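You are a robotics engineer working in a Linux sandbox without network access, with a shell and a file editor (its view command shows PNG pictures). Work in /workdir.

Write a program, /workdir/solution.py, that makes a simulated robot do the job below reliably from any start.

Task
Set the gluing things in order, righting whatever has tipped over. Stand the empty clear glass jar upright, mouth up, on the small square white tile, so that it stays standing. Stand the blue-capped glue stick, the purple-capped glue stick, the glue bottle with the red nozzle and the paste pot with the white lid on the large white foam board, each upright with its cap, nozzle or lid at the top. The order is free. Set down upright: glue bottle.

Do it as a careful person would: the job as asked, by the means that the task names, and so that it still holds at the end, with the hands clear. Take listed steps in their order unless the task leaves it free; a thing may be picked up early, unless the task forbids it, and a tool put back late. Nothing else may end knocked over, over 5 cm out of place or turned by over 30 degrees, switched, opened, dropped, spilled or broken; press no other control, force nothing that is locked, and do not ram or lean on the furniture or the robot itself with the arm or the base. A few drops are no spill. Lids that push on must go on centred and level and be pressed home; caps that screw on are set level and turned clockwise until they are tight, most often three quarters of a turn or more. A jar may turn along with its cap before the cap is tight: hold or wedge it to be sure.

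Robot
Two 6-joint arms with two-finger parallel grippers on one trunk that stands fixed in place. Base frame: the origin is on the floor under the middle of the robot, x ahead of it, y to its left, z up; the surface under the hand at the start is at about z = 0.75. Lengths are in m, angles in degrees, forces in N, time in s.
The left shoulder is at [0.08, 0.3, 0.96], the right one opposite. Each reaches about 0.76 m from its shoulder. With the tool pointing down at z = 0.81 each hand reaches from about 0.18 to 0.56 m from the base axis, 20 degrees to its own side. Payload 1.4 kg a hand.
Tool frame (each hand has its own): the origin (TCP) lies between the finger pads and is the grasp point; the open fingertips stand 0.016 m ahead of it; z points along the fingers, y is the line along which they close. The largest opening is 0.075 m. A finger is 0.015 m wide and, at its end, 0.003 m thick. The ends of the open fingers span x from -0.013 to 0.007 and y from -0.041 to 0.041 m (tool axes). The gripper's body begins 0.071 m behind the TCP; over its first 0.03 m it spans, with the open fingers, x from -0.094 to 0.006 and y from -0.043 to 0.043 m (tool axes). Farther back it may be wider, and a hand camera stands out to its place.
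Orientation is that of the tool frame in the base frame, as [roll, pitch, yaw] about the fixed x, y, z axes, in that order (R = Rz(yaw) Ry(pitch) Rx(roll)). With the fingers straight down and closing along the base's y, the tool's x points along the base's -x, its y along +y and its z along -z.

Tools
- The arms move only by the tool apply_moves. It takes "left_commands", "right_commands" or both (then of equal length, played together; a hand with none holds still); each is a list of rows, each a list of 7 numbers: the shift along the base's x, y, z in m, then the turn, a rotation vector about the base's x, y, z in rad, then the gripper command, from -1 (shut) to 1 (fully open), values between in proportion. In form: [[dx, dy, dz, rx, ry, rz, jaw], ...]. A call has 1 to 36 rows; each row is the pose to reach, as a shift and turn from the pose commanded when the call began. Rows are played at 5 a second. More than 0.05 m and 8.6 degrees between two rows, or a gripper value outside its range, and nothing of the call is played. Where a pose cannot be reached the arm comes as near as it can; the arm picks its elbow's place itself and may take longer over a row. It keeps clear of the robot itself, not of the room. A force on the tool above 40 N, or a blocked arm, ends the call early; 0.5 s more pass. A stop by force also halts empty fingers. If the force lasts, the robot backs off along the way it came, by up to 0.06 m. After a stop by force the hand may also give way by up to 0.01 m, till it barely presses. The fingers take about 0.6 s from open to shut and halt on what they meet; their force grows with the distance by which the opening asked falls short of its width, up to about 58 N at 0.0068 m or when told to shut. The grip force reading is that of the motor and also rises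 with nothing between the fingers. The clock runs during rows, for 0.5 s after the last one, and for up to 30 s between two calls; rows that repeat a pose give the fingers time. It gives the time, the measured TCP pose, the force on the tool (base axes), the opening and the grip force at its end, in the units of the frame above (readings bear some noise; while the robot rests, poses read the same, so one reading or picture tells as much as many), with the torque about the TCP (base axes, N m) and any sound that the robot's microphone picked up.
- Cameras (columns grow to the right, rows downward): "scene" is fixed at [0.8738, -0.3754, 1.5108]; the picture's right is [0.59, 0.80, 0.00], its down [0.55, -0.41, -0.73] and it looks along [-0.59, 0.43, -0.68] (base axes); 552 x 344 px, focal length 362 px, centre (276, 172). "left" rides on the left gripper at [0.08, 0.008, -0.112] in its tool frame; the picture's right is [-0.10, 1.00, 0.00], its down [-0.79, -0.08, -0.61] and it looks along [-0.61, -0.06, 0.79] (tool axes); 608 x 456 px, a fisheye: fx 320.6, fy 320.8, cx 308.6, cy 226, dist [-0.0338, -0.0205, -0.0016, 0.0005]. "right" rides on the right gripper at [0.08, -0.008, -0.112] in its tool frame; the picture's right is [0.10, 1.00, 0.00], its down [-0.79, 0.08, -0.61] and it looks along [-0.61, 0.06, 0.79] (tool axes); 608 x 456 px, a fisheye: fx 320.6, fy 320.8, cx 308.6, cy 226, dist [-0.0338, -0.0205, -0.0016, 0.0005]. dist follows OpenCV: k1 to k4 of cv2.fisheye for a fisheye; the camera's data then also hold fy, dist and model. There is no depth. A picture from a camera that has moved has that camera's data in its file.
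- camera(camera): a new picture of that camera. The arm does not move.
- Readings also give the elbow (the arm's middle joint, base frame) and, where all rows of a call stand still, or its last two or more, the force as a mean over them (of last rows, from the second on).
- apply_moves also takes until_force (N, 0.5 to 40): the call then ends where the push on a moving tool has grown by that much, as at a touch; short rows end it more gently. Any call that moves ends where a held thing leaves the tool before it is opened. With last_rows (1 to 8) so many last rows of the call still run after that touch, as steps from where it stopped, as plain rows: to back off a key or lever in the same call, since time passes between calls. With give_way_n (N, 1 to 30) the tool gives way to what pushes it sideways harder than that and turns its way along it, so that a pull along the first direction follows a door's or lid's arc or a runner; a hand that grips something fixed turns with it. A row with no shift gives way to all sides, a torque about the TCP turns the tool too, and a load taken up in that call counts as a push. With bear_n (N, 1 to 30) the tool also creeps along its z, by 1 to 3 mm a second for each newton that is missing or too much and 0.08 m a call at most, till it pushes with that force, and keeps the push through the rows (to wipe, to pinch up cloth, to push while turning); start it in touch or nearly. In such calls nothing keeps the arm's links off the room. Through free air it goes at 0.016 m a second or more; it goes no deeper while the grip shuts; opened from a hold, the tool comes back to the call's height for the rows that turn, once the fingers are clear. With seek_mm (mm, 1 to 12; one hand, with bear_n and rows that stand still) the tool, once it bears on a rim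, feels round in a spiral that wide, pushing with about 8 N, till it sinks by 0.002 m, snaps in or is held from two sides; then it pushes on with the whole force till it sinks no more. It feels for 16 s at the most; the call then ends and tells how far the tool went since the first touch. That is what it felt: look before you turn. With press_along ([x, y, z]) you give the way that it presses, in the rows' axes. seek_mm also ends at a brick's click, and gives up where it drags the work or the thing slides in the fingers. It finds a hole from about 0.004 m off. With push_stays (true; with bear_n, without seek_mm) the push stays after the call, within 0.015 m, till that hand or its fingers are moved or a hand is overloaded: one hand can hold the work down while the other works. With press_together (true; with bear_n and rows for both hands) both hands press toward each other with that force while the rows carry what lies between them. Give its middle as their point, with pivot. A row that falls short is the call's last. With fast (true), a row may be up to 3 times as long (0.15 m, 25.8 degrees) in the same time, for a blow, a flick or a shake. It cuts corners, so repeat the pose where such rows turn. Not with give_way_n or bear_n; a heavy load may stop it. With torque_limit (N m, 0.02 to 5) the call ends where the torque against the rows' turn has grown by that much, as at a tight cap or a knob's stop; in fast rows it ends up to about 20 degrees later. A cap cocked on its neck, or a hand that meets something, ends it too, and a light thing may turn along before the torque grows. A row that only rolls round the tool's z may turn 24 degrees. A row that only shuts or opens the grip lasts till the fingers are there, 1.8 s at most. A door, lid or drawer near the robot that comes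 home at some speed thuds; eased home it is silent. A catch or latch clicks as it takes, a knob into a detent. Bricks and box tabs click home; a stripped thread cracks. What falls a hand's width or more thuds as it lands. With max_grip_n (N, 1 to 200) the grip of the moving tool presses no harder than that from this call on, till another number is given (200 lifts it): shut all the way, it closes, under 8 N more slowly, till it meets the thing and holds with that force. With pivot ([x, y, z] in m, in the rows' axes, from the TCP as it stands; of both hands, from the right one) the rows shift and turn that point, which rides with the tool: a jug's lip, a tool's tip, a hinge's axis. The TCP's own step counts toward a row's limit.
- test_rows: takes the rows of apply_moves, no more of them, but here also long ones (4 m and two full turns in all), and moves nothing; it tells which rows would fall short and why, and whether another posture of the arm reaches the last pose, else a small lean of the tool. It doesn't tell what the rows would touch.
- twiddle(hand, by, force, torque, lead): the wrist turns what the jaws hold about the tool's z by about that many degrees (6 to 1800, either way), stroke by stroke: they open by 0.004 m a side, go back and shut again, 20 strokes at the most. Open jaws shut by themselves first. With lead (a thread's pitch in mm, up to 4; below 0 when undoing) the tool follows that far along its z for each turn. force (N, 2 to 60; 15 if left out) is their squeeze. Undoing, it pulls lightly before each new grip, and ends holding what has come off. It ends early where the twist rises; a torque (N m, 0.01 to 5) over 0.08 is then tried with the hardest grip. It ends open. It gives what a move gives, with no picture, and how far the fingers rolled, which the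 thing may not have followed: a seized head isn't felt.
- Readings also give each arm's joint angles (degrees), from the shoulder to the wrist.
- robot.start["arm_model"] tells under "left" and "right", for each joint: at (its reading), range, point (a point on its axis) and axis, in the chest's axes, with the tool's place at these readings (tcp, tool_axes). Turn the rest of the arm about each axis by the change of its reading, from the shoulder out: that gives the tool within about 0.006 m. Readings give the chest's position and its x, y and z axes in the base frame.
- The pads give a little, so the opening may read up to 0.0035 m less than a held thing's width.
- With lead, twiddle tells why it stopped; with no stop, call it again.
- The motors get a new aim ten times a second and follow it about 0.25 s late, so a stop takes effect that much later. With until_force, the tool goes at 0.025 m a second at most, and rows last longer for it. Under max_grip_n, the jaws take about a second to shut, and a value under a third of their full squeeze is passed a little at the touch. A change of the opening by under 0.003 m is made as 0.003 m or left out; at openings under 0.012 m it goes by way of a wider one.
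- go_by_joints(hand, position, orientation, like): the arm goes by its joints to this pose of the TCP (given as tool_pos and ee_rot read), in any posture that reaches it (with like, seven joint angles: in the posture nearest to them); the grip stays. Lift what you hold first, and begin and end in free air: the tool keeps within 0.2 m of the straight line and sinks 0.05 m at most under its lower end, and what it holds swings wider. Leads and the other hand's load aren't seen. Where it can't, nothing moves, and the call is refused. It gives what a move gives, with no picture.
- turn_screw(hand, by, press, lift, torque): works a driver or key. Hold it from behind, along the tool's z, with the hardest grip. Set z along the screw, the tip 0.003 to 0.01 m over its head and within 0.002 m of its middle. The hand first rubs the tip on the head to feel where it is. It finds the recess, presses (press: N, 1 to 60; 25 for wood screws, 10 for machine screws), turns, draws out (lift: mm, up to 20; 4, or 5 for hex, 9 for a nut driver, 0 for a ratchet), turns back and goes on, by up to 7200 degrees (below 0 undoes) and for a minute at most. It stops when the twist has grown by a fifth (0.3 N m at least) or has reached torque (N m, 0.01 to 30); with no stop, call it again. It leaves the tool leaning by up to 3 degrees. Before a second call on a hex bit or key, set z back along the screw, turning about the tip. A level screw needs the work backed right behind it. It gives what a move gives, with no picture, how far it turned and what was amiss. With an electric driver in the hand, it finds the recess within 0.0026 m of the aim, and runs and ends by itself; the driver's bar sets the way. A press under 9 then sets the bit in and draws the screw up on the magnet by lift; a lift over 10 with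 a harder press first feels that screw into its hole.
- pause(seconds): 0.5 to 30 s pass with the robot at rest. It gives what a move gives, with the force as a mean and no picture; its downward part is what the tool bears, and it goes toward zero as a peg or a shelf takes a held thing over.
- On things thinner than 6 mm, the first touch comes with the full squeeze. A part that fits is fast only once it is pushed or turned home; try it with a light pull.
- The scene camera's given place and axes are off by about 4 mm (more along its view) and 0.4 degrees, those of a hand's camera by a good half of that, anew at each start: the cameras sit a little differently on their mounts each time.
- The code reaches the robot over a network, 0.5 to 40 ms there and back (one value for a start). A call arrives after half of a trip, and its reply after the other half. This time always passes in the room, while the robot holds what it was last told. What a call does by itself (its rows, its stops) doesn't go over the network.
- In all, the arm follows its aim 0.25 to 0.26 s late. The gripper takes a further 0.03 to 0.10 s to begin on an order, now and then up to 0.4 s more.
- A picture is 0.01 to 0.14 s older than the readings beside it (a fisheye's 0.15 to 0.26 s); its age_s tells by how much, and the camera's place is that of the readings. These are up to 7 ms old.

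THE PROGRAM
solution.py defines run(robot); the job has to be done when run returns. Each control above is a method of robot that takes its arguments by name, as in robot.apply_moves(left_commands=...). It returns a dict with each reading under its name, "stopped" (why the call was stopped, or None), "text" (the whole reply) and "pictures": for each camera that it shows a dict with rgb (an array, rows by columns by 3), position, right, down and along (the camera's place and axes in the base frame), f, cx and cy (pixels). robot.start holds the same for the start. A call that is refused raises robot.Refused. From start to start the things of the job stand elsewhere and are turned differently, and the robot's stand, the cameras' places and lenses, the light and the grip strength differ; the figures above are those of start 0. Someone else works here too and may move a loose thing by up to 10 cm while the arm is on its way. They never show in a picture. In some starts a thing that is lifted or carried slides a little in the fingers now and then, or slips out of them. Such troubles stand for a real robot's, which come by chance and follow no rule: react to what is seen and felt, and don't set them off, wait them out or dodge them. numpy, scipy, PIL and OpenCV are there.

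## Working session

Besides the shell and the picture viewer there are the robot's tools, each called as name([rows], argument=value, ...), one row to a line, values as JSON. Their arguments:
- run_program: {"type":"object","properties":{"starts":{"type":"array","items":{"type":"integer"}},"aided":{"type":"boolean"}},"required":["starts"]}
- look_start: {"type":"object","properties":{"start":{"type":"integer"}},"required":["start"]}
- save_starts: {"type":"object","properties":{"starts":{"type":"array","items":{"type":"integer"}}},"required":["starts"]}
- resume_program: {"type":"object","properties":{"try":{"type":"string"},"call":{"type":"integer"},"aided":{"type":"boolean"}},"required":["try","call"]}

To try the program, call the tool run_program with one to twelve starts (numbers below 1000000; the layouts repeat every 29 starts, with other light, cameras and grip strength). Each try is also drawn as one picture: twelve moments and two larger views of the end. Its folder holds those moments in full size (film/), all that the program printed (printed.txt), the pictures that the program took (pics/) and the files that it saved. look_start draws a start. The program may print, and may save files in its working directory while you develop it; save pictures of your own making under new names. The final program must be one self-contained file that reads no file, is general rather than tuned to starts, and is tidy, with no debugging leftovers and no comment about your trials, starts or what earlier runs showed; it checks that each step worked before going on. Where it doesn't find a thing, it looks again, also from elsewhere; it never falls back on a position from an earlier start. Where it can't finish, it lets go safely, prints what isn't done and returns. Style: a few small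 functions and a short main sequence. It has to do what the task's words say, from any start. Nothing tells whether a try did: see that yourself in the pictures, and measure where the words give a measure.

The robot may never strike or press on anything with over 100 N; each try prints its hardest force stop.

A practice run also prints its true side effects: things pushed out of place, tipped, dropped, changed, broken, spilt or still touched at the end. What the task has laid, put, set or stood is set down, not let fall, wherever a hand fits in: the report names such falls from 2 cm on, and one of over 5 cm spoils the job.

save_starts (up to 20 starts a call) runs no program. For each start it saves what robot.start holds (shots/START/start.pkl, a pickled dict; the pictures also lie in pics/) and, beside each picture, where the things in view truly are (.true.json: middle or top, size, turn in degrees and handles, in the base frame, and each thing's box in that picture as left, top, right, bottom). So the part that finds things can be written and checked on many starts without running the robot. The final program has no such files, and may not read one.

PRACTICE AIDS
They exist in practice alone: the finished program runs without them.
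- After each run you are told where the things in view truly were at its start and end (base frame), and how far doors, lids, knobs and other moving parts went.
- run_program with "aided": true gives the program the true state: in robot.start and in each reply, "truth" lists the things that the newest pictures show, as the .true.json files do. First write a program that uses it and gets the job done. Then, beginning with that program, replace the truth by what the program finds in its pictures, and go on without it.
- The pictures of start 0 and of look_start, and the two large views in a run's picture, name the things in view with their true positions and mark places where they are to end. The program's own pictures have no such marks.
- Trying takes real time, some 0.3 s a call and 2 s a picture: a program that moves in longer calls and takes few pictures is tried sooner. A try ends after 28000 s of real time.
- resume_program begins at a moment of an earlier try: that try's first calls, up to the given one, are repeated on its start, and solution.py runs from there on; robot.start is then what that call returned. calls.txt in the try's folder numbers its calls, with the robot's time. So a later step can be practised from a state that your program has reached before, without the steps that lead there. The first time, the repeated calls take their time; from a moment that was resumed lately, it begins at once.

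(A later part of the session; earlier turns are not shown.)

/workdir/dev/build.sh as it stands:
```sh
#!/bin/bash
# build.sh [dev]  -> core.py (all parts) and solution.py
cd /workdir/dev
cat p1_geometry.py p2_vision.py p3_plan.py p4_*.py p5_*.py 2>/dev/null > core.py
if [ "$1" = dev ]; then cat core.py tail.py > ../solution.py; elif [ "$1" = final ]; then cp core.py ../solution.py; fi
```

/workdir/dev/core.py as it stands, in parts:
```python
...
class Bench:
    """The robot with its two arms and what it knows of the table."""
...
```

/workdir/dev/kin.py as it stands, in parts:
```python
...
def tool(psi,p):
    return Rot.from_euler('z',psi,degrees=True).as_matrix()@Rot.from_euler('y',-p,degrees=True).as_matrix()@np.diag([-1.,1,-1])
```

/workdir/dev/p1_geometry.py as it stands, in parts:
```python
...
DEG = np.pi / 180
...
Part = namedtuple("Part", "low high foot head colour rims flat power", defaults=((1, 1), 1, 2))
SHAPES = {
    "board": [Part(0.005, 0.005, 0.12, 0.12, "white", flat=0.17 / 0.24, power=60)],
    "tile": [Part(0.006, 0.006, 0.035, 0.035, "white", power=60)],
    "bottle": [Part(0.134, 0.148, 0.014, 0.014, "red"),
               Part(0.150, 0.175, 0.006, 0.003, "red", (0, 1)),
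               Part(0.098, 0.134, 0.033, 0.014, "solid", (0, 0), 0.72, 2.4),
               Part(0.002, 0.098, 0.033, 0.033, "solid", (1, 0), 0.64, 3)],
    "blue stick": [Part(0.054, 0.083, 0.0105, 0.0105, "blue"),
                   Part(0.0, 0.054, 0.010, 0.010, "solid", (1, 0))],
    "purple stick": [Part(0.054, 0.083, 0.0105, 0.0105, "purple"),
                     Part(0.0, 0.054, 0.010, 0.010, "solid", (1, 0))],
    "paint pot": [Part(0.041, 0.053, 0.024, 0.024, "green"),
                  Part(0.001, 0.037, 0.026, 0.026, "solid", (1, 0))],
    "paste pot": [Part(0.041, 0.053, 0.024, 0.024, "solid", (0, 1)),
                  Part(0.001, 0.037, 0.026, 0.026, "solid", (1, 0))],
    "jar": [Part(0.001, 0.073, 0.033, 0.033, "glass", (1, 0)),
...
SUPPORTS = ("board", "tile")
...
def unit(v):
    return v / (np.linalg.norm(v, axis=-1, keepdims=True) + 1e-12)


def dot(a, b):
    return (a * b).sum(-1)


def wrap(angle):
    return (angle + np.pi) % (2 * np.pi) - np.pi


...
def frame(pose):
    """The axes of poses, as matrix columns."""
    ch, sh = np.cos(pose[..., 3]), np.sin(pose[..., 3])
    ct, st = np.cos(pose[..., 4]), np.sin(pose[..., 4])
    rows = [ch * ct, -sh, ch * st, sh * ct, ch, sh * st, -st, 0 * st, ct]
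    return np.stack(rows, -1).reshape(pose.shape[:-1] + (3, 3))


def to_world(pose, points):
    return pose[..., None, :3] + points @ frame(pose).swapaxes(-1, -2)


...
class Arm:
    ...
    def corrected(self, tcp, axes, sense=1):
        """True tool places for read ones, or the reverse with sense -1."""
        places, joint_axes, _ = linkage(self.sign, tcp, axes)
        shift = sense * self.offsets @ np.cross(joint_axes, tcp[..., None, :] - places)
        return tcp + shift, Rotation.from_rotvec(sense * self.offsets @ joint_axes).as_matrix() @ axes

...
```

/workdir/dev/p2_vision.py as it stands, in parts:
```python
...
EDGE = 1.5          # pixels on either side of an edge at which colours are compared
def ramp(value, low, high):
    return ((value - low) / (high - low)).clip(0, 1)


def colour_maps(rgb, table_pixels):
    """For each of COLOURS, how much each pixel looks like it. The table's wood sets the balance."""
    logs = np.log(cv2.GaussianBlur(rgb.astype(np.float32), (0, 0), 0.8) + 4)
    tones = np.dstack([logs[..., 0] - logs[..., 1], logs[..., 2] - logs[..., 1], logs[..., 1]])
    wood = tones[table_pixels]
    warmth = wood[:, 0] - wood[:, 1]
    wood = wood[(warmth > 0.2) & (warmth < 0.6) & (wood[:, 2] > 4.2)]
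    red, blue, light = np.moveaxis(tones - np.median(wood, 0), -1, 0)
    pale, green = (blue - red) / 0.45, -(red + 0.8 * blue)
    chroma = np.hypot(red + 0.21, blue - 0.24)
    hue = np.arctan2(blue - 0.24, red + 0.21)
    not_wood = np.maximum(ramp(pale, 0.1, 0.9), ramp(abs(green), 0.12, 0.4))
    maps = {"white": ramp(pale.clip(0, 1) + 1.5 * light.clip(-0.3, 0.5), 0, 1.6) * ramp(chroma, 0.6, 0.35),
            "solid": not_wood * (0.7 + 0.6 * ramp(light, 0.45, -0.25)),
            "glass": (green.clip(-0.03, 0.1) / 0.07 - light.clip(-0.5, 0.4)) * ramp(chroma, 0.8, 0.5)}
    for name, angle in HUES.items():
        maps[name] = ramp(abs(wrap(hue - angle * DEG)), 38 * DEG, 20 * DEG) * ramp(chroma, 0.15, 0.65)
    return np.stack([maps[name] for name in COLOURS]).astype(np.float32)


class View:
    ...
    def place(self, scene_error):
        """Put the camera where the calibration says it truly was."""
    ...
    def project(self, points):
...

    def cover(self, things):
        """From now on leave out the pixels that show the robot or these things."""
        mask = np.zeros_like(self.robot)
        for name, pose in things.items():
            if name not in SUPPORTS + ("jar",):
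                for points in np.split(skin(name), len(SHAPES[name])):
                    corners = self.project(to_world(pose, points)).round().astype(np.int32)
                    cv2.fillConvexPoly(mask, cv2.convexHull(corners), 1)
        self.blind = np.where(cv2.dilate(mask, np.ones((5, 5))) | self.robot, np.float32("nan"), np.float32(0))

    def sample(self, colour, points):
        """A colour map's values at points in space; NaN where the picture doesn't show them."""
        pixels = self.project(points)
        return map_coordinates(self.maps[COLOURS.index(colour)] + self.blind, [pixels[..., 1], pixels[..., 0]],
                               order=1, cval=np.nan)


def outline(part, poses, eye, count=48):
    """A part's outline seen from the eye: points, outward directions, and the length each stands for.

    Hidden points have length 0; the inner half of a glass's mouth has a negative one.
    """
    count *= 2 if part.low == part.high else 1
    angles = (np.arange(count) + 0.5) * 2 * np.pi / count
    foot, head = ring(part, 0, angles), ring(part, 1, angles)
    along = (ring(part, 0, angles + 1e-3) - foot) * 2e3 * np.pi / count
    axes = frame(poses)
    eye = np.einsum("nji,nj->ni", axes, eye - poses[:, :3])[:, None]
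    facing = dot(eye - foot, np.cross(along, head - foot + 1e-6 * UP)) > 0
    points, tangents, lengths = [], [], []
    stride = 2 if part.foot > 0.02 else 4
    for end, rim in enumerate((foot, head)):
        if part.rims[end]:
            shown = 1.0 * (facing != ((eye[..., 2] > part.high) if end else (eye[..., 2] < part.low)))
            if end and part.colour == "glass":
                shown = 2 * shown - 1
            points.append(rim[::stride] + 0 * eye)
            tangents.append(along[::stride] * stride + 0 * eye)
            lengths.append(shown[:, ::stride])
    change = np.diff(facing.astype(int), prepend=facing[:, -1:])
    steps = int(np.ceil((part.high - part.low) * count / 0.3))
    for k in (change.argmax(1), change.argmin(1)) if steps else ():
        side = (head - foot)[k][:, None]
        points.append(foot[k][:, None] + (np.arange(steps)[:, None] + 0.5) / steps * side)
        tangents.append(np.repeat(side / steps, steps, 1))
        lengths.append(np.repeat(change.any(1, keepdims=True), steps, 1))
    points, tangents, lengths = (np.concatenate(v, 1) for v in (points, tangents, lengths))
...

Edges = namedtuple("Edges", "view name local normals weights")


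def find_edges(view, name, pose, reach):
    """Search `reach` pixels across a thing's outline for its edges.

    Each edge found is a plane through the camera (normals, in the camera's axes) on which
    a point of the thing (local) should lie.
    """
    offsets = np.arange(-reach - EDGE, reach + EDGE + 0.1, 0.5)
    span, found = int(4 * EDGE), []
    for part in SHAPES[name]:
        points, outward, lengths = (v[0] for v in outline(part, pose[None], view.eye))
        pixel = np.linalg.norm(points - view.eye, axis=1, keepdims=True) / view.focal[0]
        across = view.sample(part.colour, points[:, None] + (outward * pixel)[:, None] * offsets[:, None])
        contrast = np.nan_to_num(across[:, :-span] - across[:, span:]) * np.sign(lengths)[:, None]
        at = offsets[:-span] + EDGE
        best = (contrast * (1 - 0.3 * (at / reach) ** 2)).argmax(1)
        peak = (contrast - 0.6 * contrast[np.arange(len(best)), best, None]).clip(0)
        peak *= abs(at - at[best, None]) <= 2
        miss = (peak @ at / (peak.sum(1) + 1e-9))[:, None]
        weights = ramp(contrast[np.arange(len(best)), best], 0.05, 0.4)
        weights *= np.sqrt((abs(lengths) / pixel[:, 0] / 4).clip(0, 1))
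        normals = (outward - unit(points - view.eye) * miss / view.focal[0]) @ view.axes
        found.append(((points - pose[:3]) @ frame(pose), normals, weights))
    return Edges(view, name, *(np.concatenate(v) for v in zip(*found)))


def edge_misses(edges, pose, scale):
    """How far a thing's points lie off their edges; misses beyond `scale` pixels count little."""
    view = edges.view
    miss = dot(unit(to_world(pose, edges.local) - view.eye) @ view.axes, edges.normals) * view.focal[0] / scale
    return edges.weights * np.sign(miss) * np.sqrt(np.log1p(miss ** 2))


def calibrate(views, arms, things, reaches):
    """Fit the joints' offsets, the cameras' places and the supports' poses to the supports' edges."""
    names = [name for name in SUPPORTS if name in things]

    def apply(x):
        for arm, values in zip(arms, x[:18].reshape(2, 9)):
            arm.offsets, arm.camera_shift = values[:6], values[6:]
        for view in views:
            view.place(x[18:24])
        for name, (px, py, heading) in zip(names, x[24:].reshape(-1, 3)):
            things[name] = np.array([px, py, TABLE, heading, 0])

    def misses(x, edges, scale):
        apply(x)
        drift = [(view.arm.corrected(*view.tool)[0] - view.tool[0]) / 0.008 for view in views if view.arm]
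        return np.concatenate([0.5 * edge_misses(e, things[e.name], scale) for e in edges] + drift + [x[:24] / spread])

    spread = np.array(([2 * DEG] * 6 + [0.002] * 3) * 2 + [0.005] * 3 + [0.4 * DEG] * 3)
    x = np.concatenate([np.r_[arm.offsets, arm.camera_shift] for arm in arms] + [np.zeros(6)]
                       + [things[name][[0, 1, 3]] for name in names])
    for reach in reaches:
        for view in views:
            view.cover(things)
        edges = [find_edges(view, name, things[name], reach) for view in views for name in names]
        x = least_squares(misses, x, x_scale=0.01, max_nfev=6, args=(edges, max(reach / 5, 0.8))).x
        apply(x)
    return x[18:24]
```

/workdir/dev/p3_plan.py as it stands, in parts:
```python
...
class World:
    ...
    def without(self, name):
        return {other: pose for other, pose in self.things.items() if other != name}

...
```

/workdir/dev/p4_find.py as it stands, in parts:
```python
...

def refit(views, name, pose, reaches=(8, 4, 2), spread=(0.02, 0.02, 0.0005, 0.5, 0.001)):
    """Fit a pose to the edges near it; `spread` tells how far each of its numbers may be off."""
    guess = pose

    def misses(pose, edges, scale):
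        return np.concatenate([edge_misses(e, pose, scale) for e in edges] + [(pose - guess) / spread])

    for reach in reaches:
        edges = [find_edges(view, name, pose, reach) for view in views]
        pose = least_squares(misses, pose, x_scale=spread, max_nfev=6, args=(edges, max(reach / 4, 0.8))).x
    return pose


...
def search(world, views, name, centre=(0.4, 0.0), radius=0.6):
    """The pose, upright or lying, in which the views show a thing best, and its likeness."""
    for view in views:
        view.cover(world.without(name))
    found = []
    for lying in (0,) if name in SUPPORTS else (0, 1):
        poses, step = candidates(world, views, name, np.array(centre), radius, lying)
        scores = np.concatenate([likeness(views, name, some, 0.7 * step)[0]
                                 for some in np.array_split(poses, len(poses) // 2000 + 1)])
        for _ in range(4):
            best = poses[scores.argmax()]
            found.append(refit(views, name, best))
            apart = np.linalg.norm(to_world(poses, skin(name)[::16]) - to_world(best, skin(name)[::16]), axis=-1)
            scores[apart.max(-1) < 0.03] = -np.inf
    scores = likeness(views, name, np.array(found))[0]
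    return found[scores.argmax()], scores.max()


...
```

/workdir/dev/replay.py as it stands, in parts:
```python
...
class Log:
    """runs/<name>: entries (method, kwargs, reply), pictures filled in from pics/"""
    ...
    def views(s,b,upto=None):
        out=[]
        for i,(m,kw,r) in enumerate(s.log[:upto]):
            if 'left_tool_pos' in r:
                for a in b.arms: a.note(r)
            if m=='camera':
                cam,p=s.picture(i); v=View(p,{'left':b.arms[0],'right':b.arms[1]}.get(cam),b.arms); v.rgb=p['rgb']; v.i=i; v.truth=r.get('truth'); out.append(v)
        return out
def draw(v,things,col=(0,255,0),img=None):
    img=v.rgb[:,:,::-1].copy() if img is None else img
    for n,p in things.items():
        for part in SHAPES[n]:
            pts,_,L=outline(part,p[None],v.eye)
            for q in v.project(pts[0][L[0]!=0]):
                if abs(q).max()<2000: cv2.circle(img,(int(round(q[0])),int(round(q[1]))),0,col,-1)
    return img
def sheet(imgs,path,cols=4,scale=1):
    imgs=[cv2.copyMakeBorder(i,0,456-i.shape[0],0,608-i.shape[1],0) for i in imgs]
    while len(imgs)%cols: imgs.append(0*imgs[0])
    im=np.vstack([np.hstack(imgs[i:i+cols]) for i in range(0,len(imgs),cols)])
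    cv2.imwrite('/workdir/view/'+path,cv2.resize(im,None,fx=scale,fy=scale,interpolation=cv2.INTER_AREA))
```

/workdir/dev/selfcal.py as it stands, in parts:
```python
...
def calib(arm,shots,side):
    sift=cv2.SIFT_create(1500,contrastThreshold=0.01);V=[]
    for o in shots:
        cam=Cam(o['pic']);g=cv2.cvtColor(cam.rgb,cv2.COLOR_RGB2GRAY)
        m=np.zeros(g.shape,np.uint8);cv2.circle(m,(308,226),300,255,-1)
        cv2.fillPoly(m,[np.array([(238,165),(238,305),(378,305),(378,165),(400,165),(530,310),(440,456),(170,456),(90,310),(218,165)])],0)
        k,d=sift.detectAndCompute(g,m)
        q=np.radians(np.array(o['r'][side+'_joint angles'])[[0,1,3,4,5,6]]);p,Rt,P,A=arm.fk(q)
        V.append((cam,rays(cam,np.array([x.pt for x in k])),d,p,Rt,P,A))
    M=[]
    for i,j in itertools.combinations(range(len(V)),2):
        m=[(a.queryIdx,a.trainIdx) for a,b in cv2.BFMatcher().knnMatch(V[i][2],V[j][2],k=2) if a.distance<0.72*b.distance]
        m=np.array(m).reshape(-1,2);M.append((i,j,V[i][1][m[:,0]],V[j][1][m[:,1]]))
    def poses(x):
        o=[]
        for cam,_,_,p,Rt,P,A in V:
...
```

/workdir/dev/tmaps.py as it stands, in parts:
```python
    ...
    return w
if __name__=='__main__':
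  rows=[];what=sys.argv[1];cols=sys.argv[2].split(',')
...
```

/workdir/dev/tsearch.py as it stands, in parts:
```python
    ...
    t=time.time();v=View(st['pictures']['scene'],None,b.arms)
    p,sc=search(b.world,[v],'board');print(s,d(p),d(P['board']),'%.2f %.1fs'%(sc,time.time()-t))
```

View /workdir/view/t.png

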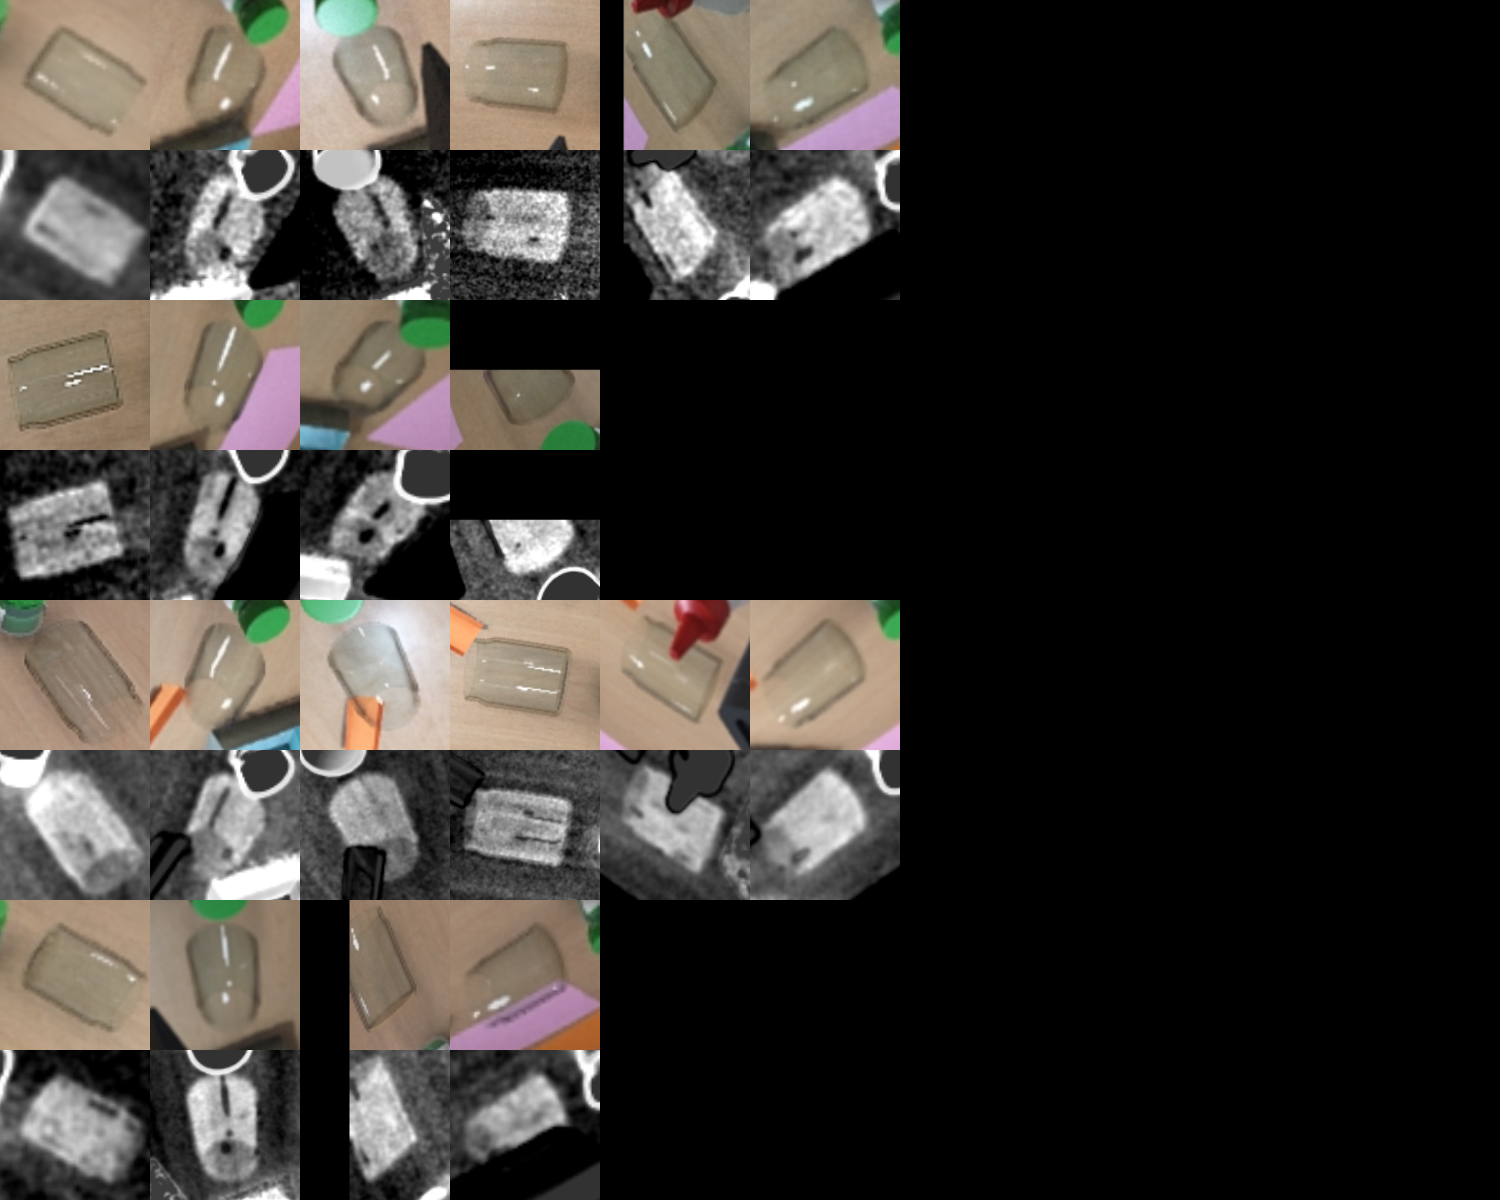

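```bash
cd /workdir/dev; python tmaps.py 'paste pot' white,solid 008_start2 008_start9 008_start23
```

```text
(no output)
```

View /workdir/view/t.png

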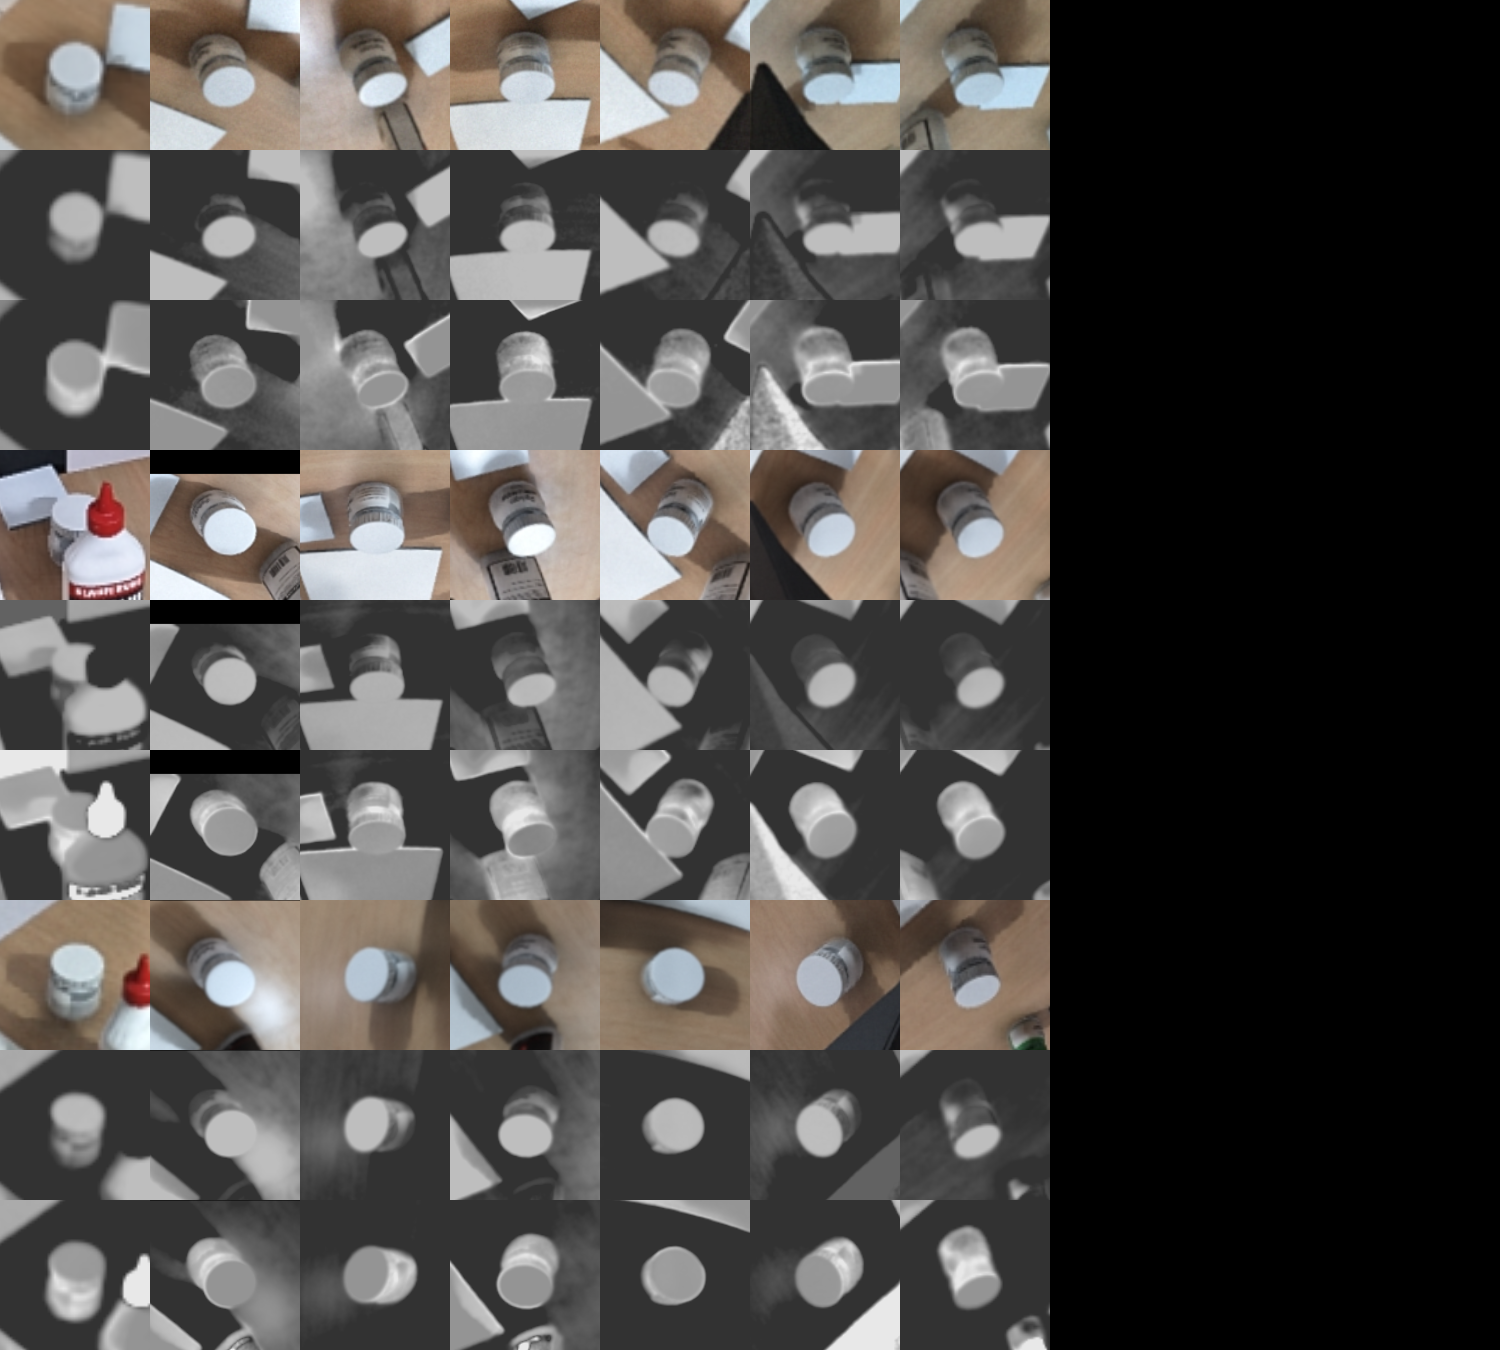

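```bash
cd /workdir/dev; python - <<'E'
s=open('p1_geometry.py').read()
s=s.replace('''    "paste pot": [Part(0.041, 0.053, 0.024, 0.024, "solid", (0, 1)),
''','''    "paste pot": [Part(0.053, 0.053, 0.024, 0.024, "white"),
                  Part(0.041, 0.053, 0.024, 0.024, "solid", (0, 0)),
''')
open('p1_geometry.py','w').write(s)
s=open('p2_vision.py').read()
s=s.replace('''            "glass": (green.clip(-0.03, 0.1) / 0.07 - light.clip(-0.5, 0.4)) * ramp(chroma, 0.8, 0.5)}
''','''            "glass": green.clip(-0.03, 0.1) / 0.07 - light.clip(-0.5, 0.4)}
    foreign = (abs(green - 0.04) > 0.16) | (abs(pale - 0.3) > 1.1) | (light < -1.1)
    maps["glass"][cv2.dilate(cv2.medianBlur(foreign.astype(np.uint8), 3), np.ones((5, 5))) > 0] = np.nan
''')
s=s.replace('''    count *= 2 if part.low == part.high else 1
''','''    count *= 2 if part.power > 9 else 1
''')
s=s.replace('''            if end and part.colour == "glass":
                shown = 2 * shown - 1
''','''            if end and part.colour == "glass":
                shown = 2 * shown - 1
            if part.low == part.high:
                shown *= eye[..., 2] > part.high
''')
a=s.index('Edges = namedtuple')
s=s[:a]+'''def find_edges(view, name, pose, reach):
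    """Search `reach` pixels across a thing's outline for its edges.

    Each row tells that a point of the thing (3 numbers) should lie in a plane through the
    camera (its normal in the camera's axes, 3 numbers), and with what weight.
    """
    offsets = np.arange(-reach - EDGE, reach + EDGE + 0.1, 0.5)
    span, rows = int(4 * EDGE), []
    for part in SHAPES[name]:
        points, outward, lengths = (v[0] for v in outline(part, pose[None], view.eye))
        pixel = np.linalg.norm(points - view.eye, axis=1, keepdims=True) / view.focal[0]
        across = view.sample(part.colour, points[:, None] + (outward * pixel)[:, None] * offsets[:, None])
        contrast = np.nan_to_num(across[:, :-span] - across[:, span:]) * np.sign(lengths)[:, None]
        at = offsets[:-span] + EDGE
        best = (contrast * (1 - 0.3 * (at / reach) ** 2)).argmax(1)
        strength = contrast[np.arange(len(best)), best]
        peak = (contrast - 0.6 * strength[:, None]).clip(0) * (abs(at - at[best, None]) <= 2)
        miss = (peak @ at / (peak.sum(1) + 1e-9))[:, None]
        weights = ramp(strength, 0.05, 0.4) * np.sqrt((abs(lengths) / pixel[:, 0] / 4).clip(0, 1))
        weights *= np.isfinite(across[:, len(offsets) // 2]) * (0.5 if part.colour == "solid" else 1)
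        normals = (outward - unit(points - view.eye) * miss / view.focal[0]) @ view.axes
        rows.append(np.c_[(points - pose[:3]) @ frame(pose), normals, weights][weights > 0])
    return np.vstack(rows)


def edge_misses(view, edges, poses, scale):
    """How far points of things at poses lie off their edges; misses beyond `scale` pixels count little."""
    sight = unit(to_world(poses, edges[:, None, :3])[:, 0] - view.eye) @ view.axes
    miss = dot(sight, edges[:, 3:6]) * view.focal[0] / scale
    return edges[:, 6] * np.sign(miss) * np.sqrt(np.log1p(miss ** 2))


def calibrate(views, arms, things, reaches):
    """Fit the joints' offsets, the cameras' places and the things' places to the edges in all views."""
    def apply(x):
        for arm, values in zip(arms, x[:18].reshape(2, 9)):
            arm.offsets, arm.camera_shift = values[:6], values[6:]
        for view in views:
            view.place(x[18:24])
        poses[:, [0, 1, 3]] = x[24:].reshape(-1, 3)

    def misses(x, found, scale):
        apply(x)
        drift = [(view.arm.corrected(*view.tool)[0] - view.tool[0]) / 0.006 for view in views if view.arm]
        fit = [0.5 * edge_misses(view, edges, poses[which], scale) for view, edges, which in found]
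        return np.concatenate(fit + drift + [(x - expected) / spread])

    poses = np.array(list(things.values()))
    expected = np.r_[np.zeros(24), poses[:, [0, 1, 3]].ravel()]
    spread = np.array(([2 * DEG] * 6 + [0.002] * 3) * 2 + [0.005] * 3 + [0.4 * DEG] * 3 + [0.1, 0.1, 1] * len(poses))
    x = np.concatenate([np.r_[arm.offsets, arm.camera_shift] for arm in arms] + [expected[18:]])
    for reach in reaches:
        found = []
        for view in views:
            edges = []
            for name, pose in things.items():
                view.cover(things, but=name)
                edges.append(find_edges(view, name, pose, reach))
            found.append((view, np.vstack(edges), np.repeat(range(len(edges)), [len(e) for e in edges])))
        x = least_squares(misses, x, x_scale=0.01, max_nfev=6, args=(found, max(reach / 5, 0.8))).x
        apply(x)
        things.update(zip(things, poses.copy()))
    return x[18:24]

'''
s=s.replace('''    def cover(self, things):
        """From now on leave out the pixels that show the robot or these things."""''','''    def cover(self, things, but=None):
        """From now on leave out the pixels that show the robot or these things."""''').replace('''if name not in SUPPORTS + ("jar",):
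                for points''','''if name not in SUPPORTS + ("jar", but):
                for points''')
open('p2_vision.py','w').write(s)
s=open('p4_find.py').read()
s=s.replace("return np.concatenate([edge_misses(e, pose, scale) for e in edges] + [(pose - guess) / spread])","fit = [edge_misses(view, found, pose, scale) for view, found in zip(views, edges)]\n        return np.concatenate(fit + [(pose - guess) / spread])")
s=s.replace("view.cover(world.without(name))","view.cover(world.things, but=name)")
s=s.replace("spread=(0.02, 0.02, 0.0005, 0.5, 0.001)","spread=(0.02, 0.02, 0.0001, 0.5, 0.0001)")
open('p4_find.py','w').write(s)
E
./build.sh; cat > tcal.py <<'E'
from replay import *
np.set_printoptions(precision=1,suppress=True,linewidth=200)
def pinned(views,arms,P):
    import inspect
    src=inspect.getsource(core.calibrate).replace('[0.1, 0.1, 1]','[0.0002, 0.0002, 1]'); ns=dict(core.__dict__); exec(src,ns)
    return ns['calibrate'](views,arms,{k:v.copy() for k,v in P.items()},(10,6,3,2))
def handerr(a,ref):
    out=[]
    for p in np.array([[0.55,-0.15,0.79,0.3,150*DEG],[0.38,-0.2,0.8,0.8,150*DEG],[0.4,0.05,0.8,0.8,130*DEG],[0.4,-0.1,0.78,1.3,220*DEG]]):
        p=p*[1,-a.sign,1,-a.sign,1]; t,R=a.corrected(p[:3],frame(p),-1); keep=a.offsets; a.offsets=ref; t2,R2=a.corrected(t,R); a.offsets=keep
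        out.append(np.r_[(t2-p[:3])*1e3,Rotation.from_matrix(R2@frame(p).T).as_rotvec(degrees=True)])
    return np.array(out)
if __name__=='__main__':
 for name in sys.argv[1:]:
    L=Log(name);b=Bench(L);views=L.views(b)[:11];w=b.world;P=L.truth0
    t=time.time()
    w.things['board'],sc=search(w,views[:1],'board')
    e=calibrate(views,b.arms,w.things,(40,25,12,6,3));print(name,'cal %.1fs'%(time.time()-t))
    for n in ('bottle','blue stick','purple stick','paint pot','tile','paste pot','jar'):
        t=time.time();w.things[n],sc=search(w,views,n);print('  ',n,(w.things[n]-P[n])[:3]*1e3,(wrap(w.things[n]-P[n])[3:]/DEG).round(),'%.2f %.1fs'%(sc,time.time()-t))
    o1=[a.offsets.copy() for a in b.arms]
    t=time.time();e=calibrate(views,b.arms,w.things,(6,3,2));print('  after %.0fs'%(time.time()-t),*[(w.things[n]-P[n])[:2]*1e3 for n in P])
    sheet([draw(v,w.things) for v in views],'t.png',4,0.8)
    o2=[a.offsets.copy() for a in b.arms]
    pinned(views,b.arms,P)
    for a,p,q in zip(b.arms,o1,o2):
        ref=a.offsets.copy(); print('  ',a.side,ref/DEG,a.camera_shift*1e3)
        for o in (p,q): a.offsets=o; print('      ',o/DEG,'max hand err',abs(handerr(a,ref)).max(0))
E
python tcal.py 008_start2 008_start5 008_start9 008_start23
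```

```text
008_start2 cal 2.7s
   bottle [-7.2 -0.2 -0. ] [-173.   -0.] 0.38 2.4s
   blue stick [-7.3 -1.8 -0. ] [101.   0.] 0.38 1.4s
   purple stick [-7.7 -2.2 -0.1] [88. -0.] 0.36 1.5s
   paint pot [-11.1   3.8  -0. ] [ 9. -0.] 0.41 1.3s
   tile [-9.8  1.8 -0.1] [-89.   0.] 0.45 0.8s
   paste pot [-6.4 -1.1 -0. ] [6. 0.] 0.43 3.3s
   jar [225.9 -24.4 -33. ] [  4. -90.] 0.40 2.7s
  after 4s [225.6 -20.5] [-11.5   3.7] [-8.3  4.7] [-8.   1.5] [-9.   1.6] [-12.2   4.1] [-6.7  2.3] [-7.3  2.6]
   left [ 0.6  3.  -4.9  6.2  1.4  0.2] [ 0.3 -0.4  2.6]
       [-0.   2.8 -3.8  5.7  1.4 -0.2] max hand err [8.3 3.8 2.4 0.3 0.5 0.4]
       [ 0.1  1.9 -2.7  5.3  1.4 -0.5] max hand err [10.6  3.6  1.1  0.3  0.5  0.1]
   right [ 0.5  0.9 -2.1  2.2 -1.5 -0.6] [1.5 1.1 4.3]
       [ 0.5  0.4 -0.8  1.9 -1.4 -0.7] max hand err [7.  4.8 2.8 0.5 0.6 0.2]
       [ 0.9 -0.1 -0.4  1.7 -1.3 -0.7] max hand err [8.  2.5 1.7 0.1 0.4 0.6]
008_start5 cal 2.8s
   bottle [-7.5  0.9 -0.1] [-4.  0.] 0.36 2.5s
   blue stick [-7.4 -0.3 -0. ] [108.   0.] 0.37 1.6s
   purple stick [-7.8 -0.2 -0.1] [86.  0.] 0.46 1.7s
   paint pot [-47.3   1.5  26. ] [-2. 90.] 0.39 1.5s
   tile [-13.7   2.3  -0.2] [91. -0.] 0.47 0.8s
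   paste pot [-10.8   0.8  -0.2] [28.  0.] 0.44 3.6s
   jar [-14.8   0.8  -0.1] [1. 0.] 0.28 2.9s
  after 4s [-13.3  -0.9] [-13.8   0.2] [-8.3  0.8] [-10.4  -1.8] [-11.1   0.3] [-8.3 -0.7] [-9.  -0.3] [-44.9  -0.5]
   left [ 0.4  0.1 -1.1  2.8  0.1 -4. ] [ 5.4  0.4 -2.7]
       [ 0.7  1.3 -1.5  4.  -0.5 -3.5] max hand err [4.8 4.2 9.6 1.4 2.  0.3]
       [ 0.4  0.5 -0.7  3.5 -0.3 -3.8] max hand err [6.8 3.  6.5 1.  1.4 0.4]
   right [-0.3  0.9 -1.5  2.4 -0.   2.5] [1.7 3.2 2.7]
       [-0.2  0.8 -0.7  2.5  0.4  2. ] max hand err [6.4 3.1 3.9 0.7 1.1 0.7]
       [-0.   0.2 -0.5  2.6  0.3  1.9] max hand err [6.9 2.5 3.  0.6 0.9 0.9]
008_start9 cal 2.9s
   bottle [-7.3 -2.  -0.1] [ 2. -0.] 0.38 2.7s
   blue stick [-7.7 -1.6 -0.1] [95.  0.] 0.46 1.5s
   purple stick [-8.8 -1.7 -0.1] [80.  0.] 0.45 1.6s
   paint pot [-11.2   0.2  -0.1] [10.  0.] 0.42 1.4s
   tile [-9.8 -3.8 -0. ] [-180.    0.] 0.42 0.9s
   paste pot [-8.7 -4.1 -0. ] [10.  0.] 0.48 3.6s
   jar [201.1  73.8   0. ] [93. -0.] 0.29 2.9s
  after 4s [207.1  70.9] [-13.3  -3.4] [-11.3  -1.8] [-12.3  -3.2] [-12.  -3.] [-13.4  -1.2] [-10.9  -1.8] [-11.8  -1.8]
   left [ 1.4  2.2 -3.2  5.1 -0.3 -0.9] [ 2.   0.7 -3.3]
       [ 0.7  1.7 -2.1  4.6 -0.5 -1.4] max hand err [8.8 5.7 0.7 0.4 0.5 0.4]
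       [ 0.6  1.  -0.7  3.7 -0.6 -1.5] max hand err [12.8  6.3  1.6  0.5  0.4  0.6]
   right [-0.4 -0.1 -0.5  1.7  1.5  0.2] [ 3.5  3.9 -0.7]
       [-0.5  1.2 -1.4  3.   1.4 -0.5] max hand err [3.  3.8 8.5 1.5 1.6 0.4]
       [-0.6 -0.1 -0.1  2.7  1.7 -0.7] max hand err [6.3 6.  4.7 1.3 1.7 0.6]
008_start23 cal 2.9s
   bottle [-8.3  0.3 -0. ] [-8.  0.] 0.51 2.5s
   blue stick [-9.4  2.8 -0. ] [39.  0.] 0.33 1.5s
   purple stick [-10.6   1.6  -0. ] [93. -0.] 0.34 1.5s
   paint pot [-10.4   3.2  -0. ] [60. -0.] 0.52 1.4s
   tile [-10.7   2.4   0. ] [90. -0.] 0.56 0.9s
   paste pot [-8.9  1.5 -0. ] [-2.  0.] 0.51 3.6s
   jar [-9.7  3.1 -0. ] [1. 0.] 0.49 2.8s
  after 3s [-9.3  4.1] [-11.2   3.3] [-7.4  2. ] [-8.8  1.7] [-8.7  3. ] [-10.8   4.3] [-8.2  4. ] [-9.2  3. ]
   left [ 0.8  2.5 -3.6  4.2  0.5  2.2] [2.  2.4 0.8]
       [-0.   1.7 -2.2  4.   0.7  1.3] max hand err [10.5  5.8  2.6  0.5  0.7  0.4]
       [ 0.1  1.3 -1.6  3.7  0.7  1.3] max hand err [10.6  4.1  3.4  0.4  0.6  0.2]
   right [ 1.2  2.  -2.4  1.6 -3.8 -0.4] [ 4.2  2.3 -2.6]
       [ 1.5  0.4 -0.2  0.9 -3.4 -0.5] max hand err [9.5 3.6 4.5 0.3 0.2 0.8]
       [ 1.8  1.1 -1.1  1.2 -3.6 -0.1] max hand err [8.7 5.1 2.5 0.2 0.2 0.7]
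```

```bash
cd /workdir/dev; cat > tper.py <<'E'
from tcal import *
def freefit(v,P):
    e0,a0=v.eye.copy(),v.axes.copy(); x=np.zeros(6)
    def app(x): v.eye=e0+x[:3]; v.axes=Rotation.from_rotvec(x[3:]).as_matrix()@a0
    def res(x,E,sc):
        app(x); return np.concatenate([edge_misses(v,e,P[n],sc) for n,e in E.items()]+[x/0.05])
    for reach in (6,3,2,2):
        E={}
        for n in P: v.cover(P,but=n); E[n]=find_edges(v,n,P[n],reach)
        r=least_squares(res,x,x_scale=0.01,args=(E,0.8)); x=r.x; app(x)
    cov=np.linalg.inv(r.jac.T@r.jac)
    return np.sqrt(np.diag(cov)),np.sqrt((r.fun**2).mean())
if __name__=='__main__':
  D=[]
  for name in sys.argv[1:]:
    L=Log(name);b=Bench(L);views=L.views(b)[:11];w=b.world;P=L.truth0
    w.things['board'],sc=search(w,views[:1],'board')
    calibrate(views,b.arms,w.things,(40,25,12,6,3)); e=pinned(views,b.arms,P); print(name,'scene',e[:3]*1e3,e[3:]/DEG)
    for v in views:
        em,am=v.eye.copy(),v.axes.copy(); sd,rms=freefit(v,P)
        turn=v.axes@v.given[1].T
        if v.arm:
            tcp=v.eye+turn@(v.tool[0]-v.given[0]); q=L.log[v.i-1][2][v.arm.side+'_joint angles']
            D.append((name,v.arm.sign,v.tool,v.given,(v.eye,v.axes),sd,q))
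            print(v.arm.side[0],np.array(q)[[0,1,3,4,5,6]].round().astype(int),'dTCP',(tcp-v.tool[0])*1e3,'rot',Rotation.from_matrix(turn).as_rotvec(degrees=True),'vs model',(v.eye-em)*1e3,Rotation.from_matrix(v.axes@am.T).as_rotvec(degrees=True),'sd %.1f'%(sd[:3].max()*1e3))
  pickle.dump(D,open('perview.pkl','wb'))
E
python tper.py 008_start2 008_start5 008_start9 008_start23
```

```text
008_start2 scene [ 0.9  1.9 -0.6] [ 0.4 -0.2 -0.3]
l [ 44  -4 100  55  82 -13] dTCP [ 3.4  9.4 -8.1] rot [3.9 1.4 0.8] vs model [ 0.7  2.2 -9. ] [-0.  -0.8 -0.3] sd 1.2
l [ 74  31  66  66 114  55] dTCP [  9.9  12.4 -10.8] rot [ 4.7 -0.8  0.5] vs model [ 1.8  3.3 -8.3] [ 0.1 -0.7 -0.3] sd 1.1
l [ 14  18  87  62  52 -71] dTCP [-1.1  2.8 -6.2] rot [2.5 3.  0.2] vs model [ 0.8 -4.  -3.1] [ 0.1 -0.7 -0.5] sd 0.6
l [  7 -11 109  62  86  -8] dTCP [-0.1  0.7 -2.5] rot [1.8 3.2 0.2] vs model [ 2.9 -4.9 -9. ] [-0.1 -0.9 -0.6] sd 1.4
l [-7 25 79 74 71 98] dTCP [-1.2 -2.4 -2.1] rot [ 0.9  3.3 -0.3] vs model [-0.3 -9.4  1.9] [ 0.1 -1.1 -0.7] sd 2.8
r [ 21 -21 115  66  91   6] dTCP [ 2.1 -3.7 -2. ] rot [-1.6  0.2  0.6] vs model [ 2.4 -2.1 -3.8] [ 0.2 -0.1  0.1] sd 1.6
r [ 39  16  92  69 109 -96] dTCP [ 3.6 -2.2  2. ] rot [-1.8  0.2  0.9] vs model [ 1.3 -0.3 -1.2] [ 0.   0.2 -0.1] sd 0.9
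r [ 9 23 80 77 81 98] dTCP [-1.5  0.7 -2.1] rot [-1.6  0.2  1.1] vs model [-2.1 -0.6  0.1] [ 0.  -0.4  0.1] sd 3.3
r [  7 -11 107  65  87  -7] dTCP [ 0.2 -0.9 -2.1] rot [-1.5  0.4  0.8] vs model [ 0.7 -0.1 -3.5] [ 0.2 -0.3  0.2] sd 1.3
r [-7 25 80 72 70 98] dTCP [-6.1  2.  -1.3] rot [-1.1 -0.5  1. ] vs model [-10.2  -1.3   1.6] [ 0.3 -1.5  0.1] sd 3.2
008_start5 scene [-1.  -2.4  0.3] [ 0.   0.  -0.3]
l [ 56  -4 101  62  88  -4] dTCP [-2.2 11.4 -1.6] rot [2.3 2.2 3.7] vs model [ 6.7 -1.4 -3.1] [ 1.3  0.1 -0.6] sd 1.0
l [ 42  33  68  75  71 102] dTCP [ 7.1  7.1 -2.4] rot [3.  3.9 3.4] vs model [11.4  3.8 -9.7] [ 0.9  1.4 -0.8] sd 1.5
l [ 25  14  89  71  60 -78] dTCP [-4.1 10.2  0.8] rot [1.5 3.6 3.3] vs model [ 3.5 -2.4 -2.3] [ 0.   0.  -0.6] sd 1.0
l [  8 -12 109  63  87  -8] dTCP [-5.3  0.   3.8] rot [-0.7  2.7  3.3] vs model [ 9.8 -0.8  1. ] [ 0.2  0.4 -0.9] sd 1.5
l [-8 25 79 73 70 98] dTCP [ 5.1 -1.4  7.4] rot [-0.1  4.1  3.5] vs model [ 8.8 -1.5 -0.5] [ 0.3  0.9 -0.7] sd 2.6
r [ 52   7  99  72 100 -98] dTCP [ 1.  -9.3 -3.4] rot [-1.1  1.2 -2.9] vs model [ 3.4 -0.1 -3.3] [-0.1  0.4 -0.1] sd 1.6
r [ 34 -34 121  74  86 -12] dTCP [-1.8 -4.6 -2.8] rot [ 0.2  2.4 -1.8] vs model [ 7.4 -6.4 -4. ] [0.6 0.2 0.9] sd 1.4
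r [ 14   5 106  70  70  89] dTCP [ 4.2 -0.3 -1.1] rot [-0.4  2.6 -2.2] vs model [ 0.8 -2.7 -1.1] [ 0.3 -0.   0.4] sd 0.7
r [  8 -11 108  64  88  -7] dTCP [-4.7  3.9 -1.7] rot [ 0.6  1.5 -2.2] vs model [ 0.3 -0.1 -2. ] [ 0.1 -0.5  0.5] sd 1.8
r [-7 24 79 73 71 98] dTCP [1.4 2.1 8.3] rot [ 0.2  1.6 -2.3] vs model [-3.9  3.5 10.1] [-0.2 -1.   0.4] sd 1.6
008_start9 scene [-3.9 -0.8 -1.1] [ 0.2 -0.1  0. ]
l [62 20 73 66 90  2] dTCP [ 4.2 15.4 -4. ] rot [3.  1.9 1.5] vs model [ 2.1  2.6 -5.6] [-0.3 -0.6 -0.7] sd 1.1
l [ 24   0 109  53  55 -61] dTCP [-2.3  9.8 -2.1] rot [1.  3.6 1.1] vs model [ 0.1 -1.9 -5.3] [-0.3 -0.8 -0.9] sd 0.9
l [ 87  36  58  75 118  69] dTCP [ 9.2 15.1 -7.4] rot [3.6 0.1 1.5] vs model [ 2.8  4.9 -6.6] [-0.  -0.5 -0.6] sd 1.1
l [  8 -12 109  62  88  -6] dTCP [-3.6  1.7  2.9] rot [-0.1  2.9  1.4] vs model [ 4.6 -3.7 -5.7] [-0.1 -1.2 -0.8] sd 0.9
l [-8 25 80 72 71 97] dTCP [-8.1  5.2  6.4] rot [-1.8  0.7  1.3] vs model [-12.8  -0.7   4. ] [-0.9 -3.6 -0.8] sd 2.9
r [  5   0 107  72  80  95] dTCP [ 0.7 -1.7  4.4] rot [ 2.5  1.4 -0.1] vs model [ 0.8 -9.3  0.1] [1.2 0.1 0.4] sd 2.8
r [ 33   3 104  74  99 -87] dTCP [-2.7 -8.3 -1.8] rot [ 1.2  2.7 -0.2] vs model [ 7.3 -3.3 -5.1] [0.6 1.  0.4] sd 0.9
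r [ 20   4 102  75  90   4] dTCP [-1.9 -1.5  2.6] rot [2.  2.4 0.3] vs model [10.3 -8.4 -1.1] [1.  0.9 0.9] sd 1.3
r [  8 -10 107  64  88  -6] dTCP [-3.5 -0.3 -0.8] rot [2.3 2.1 1.1] vs model [ 8.5 -8.8 -1.4] [1.  0.8 1.2] sd 1.0
r [-7 25 80 73 71 98] dTCP [ 1.9 -0.8  6.1] rot [2.9 1.  0. ] vs model [ 0.6 -7.2  0.3] [1.3 0.  0.5] sd 1.5
008_start23 scene [-0.8 -3.9 -0.4] [-0.1 -0.1 -0.2]
l [ 48  -4 102  62  91   3] dTCP [ 6.5  9.4 -0.8] rot [ 3.2  1.  -0.9] vs model [ 1.3 -0.5 -3.1] [ 0.1 -0.2  0.1] sd 1.4
l [  63   31   70   74  109 -102] dTCP [ 4.6  4.1 -3. ] rot [ 3.5  0.1 -1.4] vs model [-6.1  1.1 -0.4] [-0.1 -1.  -0.2] sd 1.7
l [ 31  29  73  72  72 106] dTCP [-1.4  0.3 -3.2] rot [ 3.3  1.4 -1.6] vs model [-1.4 -9.1 -1.1] [ 1.5 -0.3 -0.4] sd 2.8
l [  8 -10 107  64  88  -6] dTCP [0.1 3.3 0.4] rot [ 1.7  2.5 -1.3] vs model [ 1.8 -6.6 -3.5] [ 0.1 -0.3 -0.2] sd 1.0
l [-7 24 80 72 71 98] dTCP [-3.3 -4.9 -0.9] rot [ 1.   2.5 -1.6] vs model [  0.8 -10.8   0.2] [ 0.7  0.1 -0.4] sd 2.1
r [ 35 -15 111  64  86  -9] dTCP [ 2.  -4.2 -0.2] rot [-3.4 -1.6  0.1] vs model [-0.6  0.6 -5.2] [ 0.2 -0.4 -0.2] sd 2.1
r [21 23 83 72 70 95] dTCP [ 1.7  4.7 -5.4] rot [-4.3 -1.3  1.3] vs model [-3.8  2.7 -1.6] [-0.5 -0.8 -0.1] sd 1.9
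r [  50   27   73   79   99 -101] dTCP [4.7 0.4 5.3] rot [-3.7 -2.8  1.4] vs model [-3.8  2.3  0.2] [-0.4 -0.7 -0.1] sd 0.7
r [  7 -10 108  63  87  -8] dTCP [-0.7 -0.6 -0.6] rot [-3.4  0.3  0.4] vs model [-0.6  3.2 -5. ] [ 0.4 -0.3  0.1] sd 1.6
r [-7 25 79 74 71 98] dTCP [ 3.5  4.  -8.9] rot [-3.5  1.3  1.4] vs model [-1.5  2.6 -4. ] [ 0.1 -0.1 -0.1] sd 15.1
```

```bash
cd /workdir/dev; cat > tzoom.py <<'E'
from tper import *
L=Log(sys.argv[1]);b=Bench(L);views=L.views(b)[:11];w=b.world;P=L.truth0
w.things['board'],sc=search(w,views[:1],'board')
calibrate(views,b.arms,w.things,(40,25,12,6,3)); e=pinned(views,b.arms,P)
out=[]
for k in map(int,sys.argv[2:]):
    v=views[k]; freefit(v,P); S=3
    img=cv2.resize(v.rgb[:260,100:,::-1],None,fx=S,fy=S,interpolation=cv2.INTER_CUBIC)
    for n,p in P.items():
        for part in SHAPES[n]:
            pts,_,Ln=outline(part,p[None],v.eye)
            for q in v.project(pts[0][Ln[0]!=0]): cv2.circle(img,tuple(np.round((q-[100,0]+0.5)*S-0.5).astype(int).tolist()),1,(0,255,0),-1)
    out.append(img)
cv2.imwrite('../view/t.png',np.vstack(out))
E
python tzoom.py 008_start2 1 2
```

```text
(no output)
```

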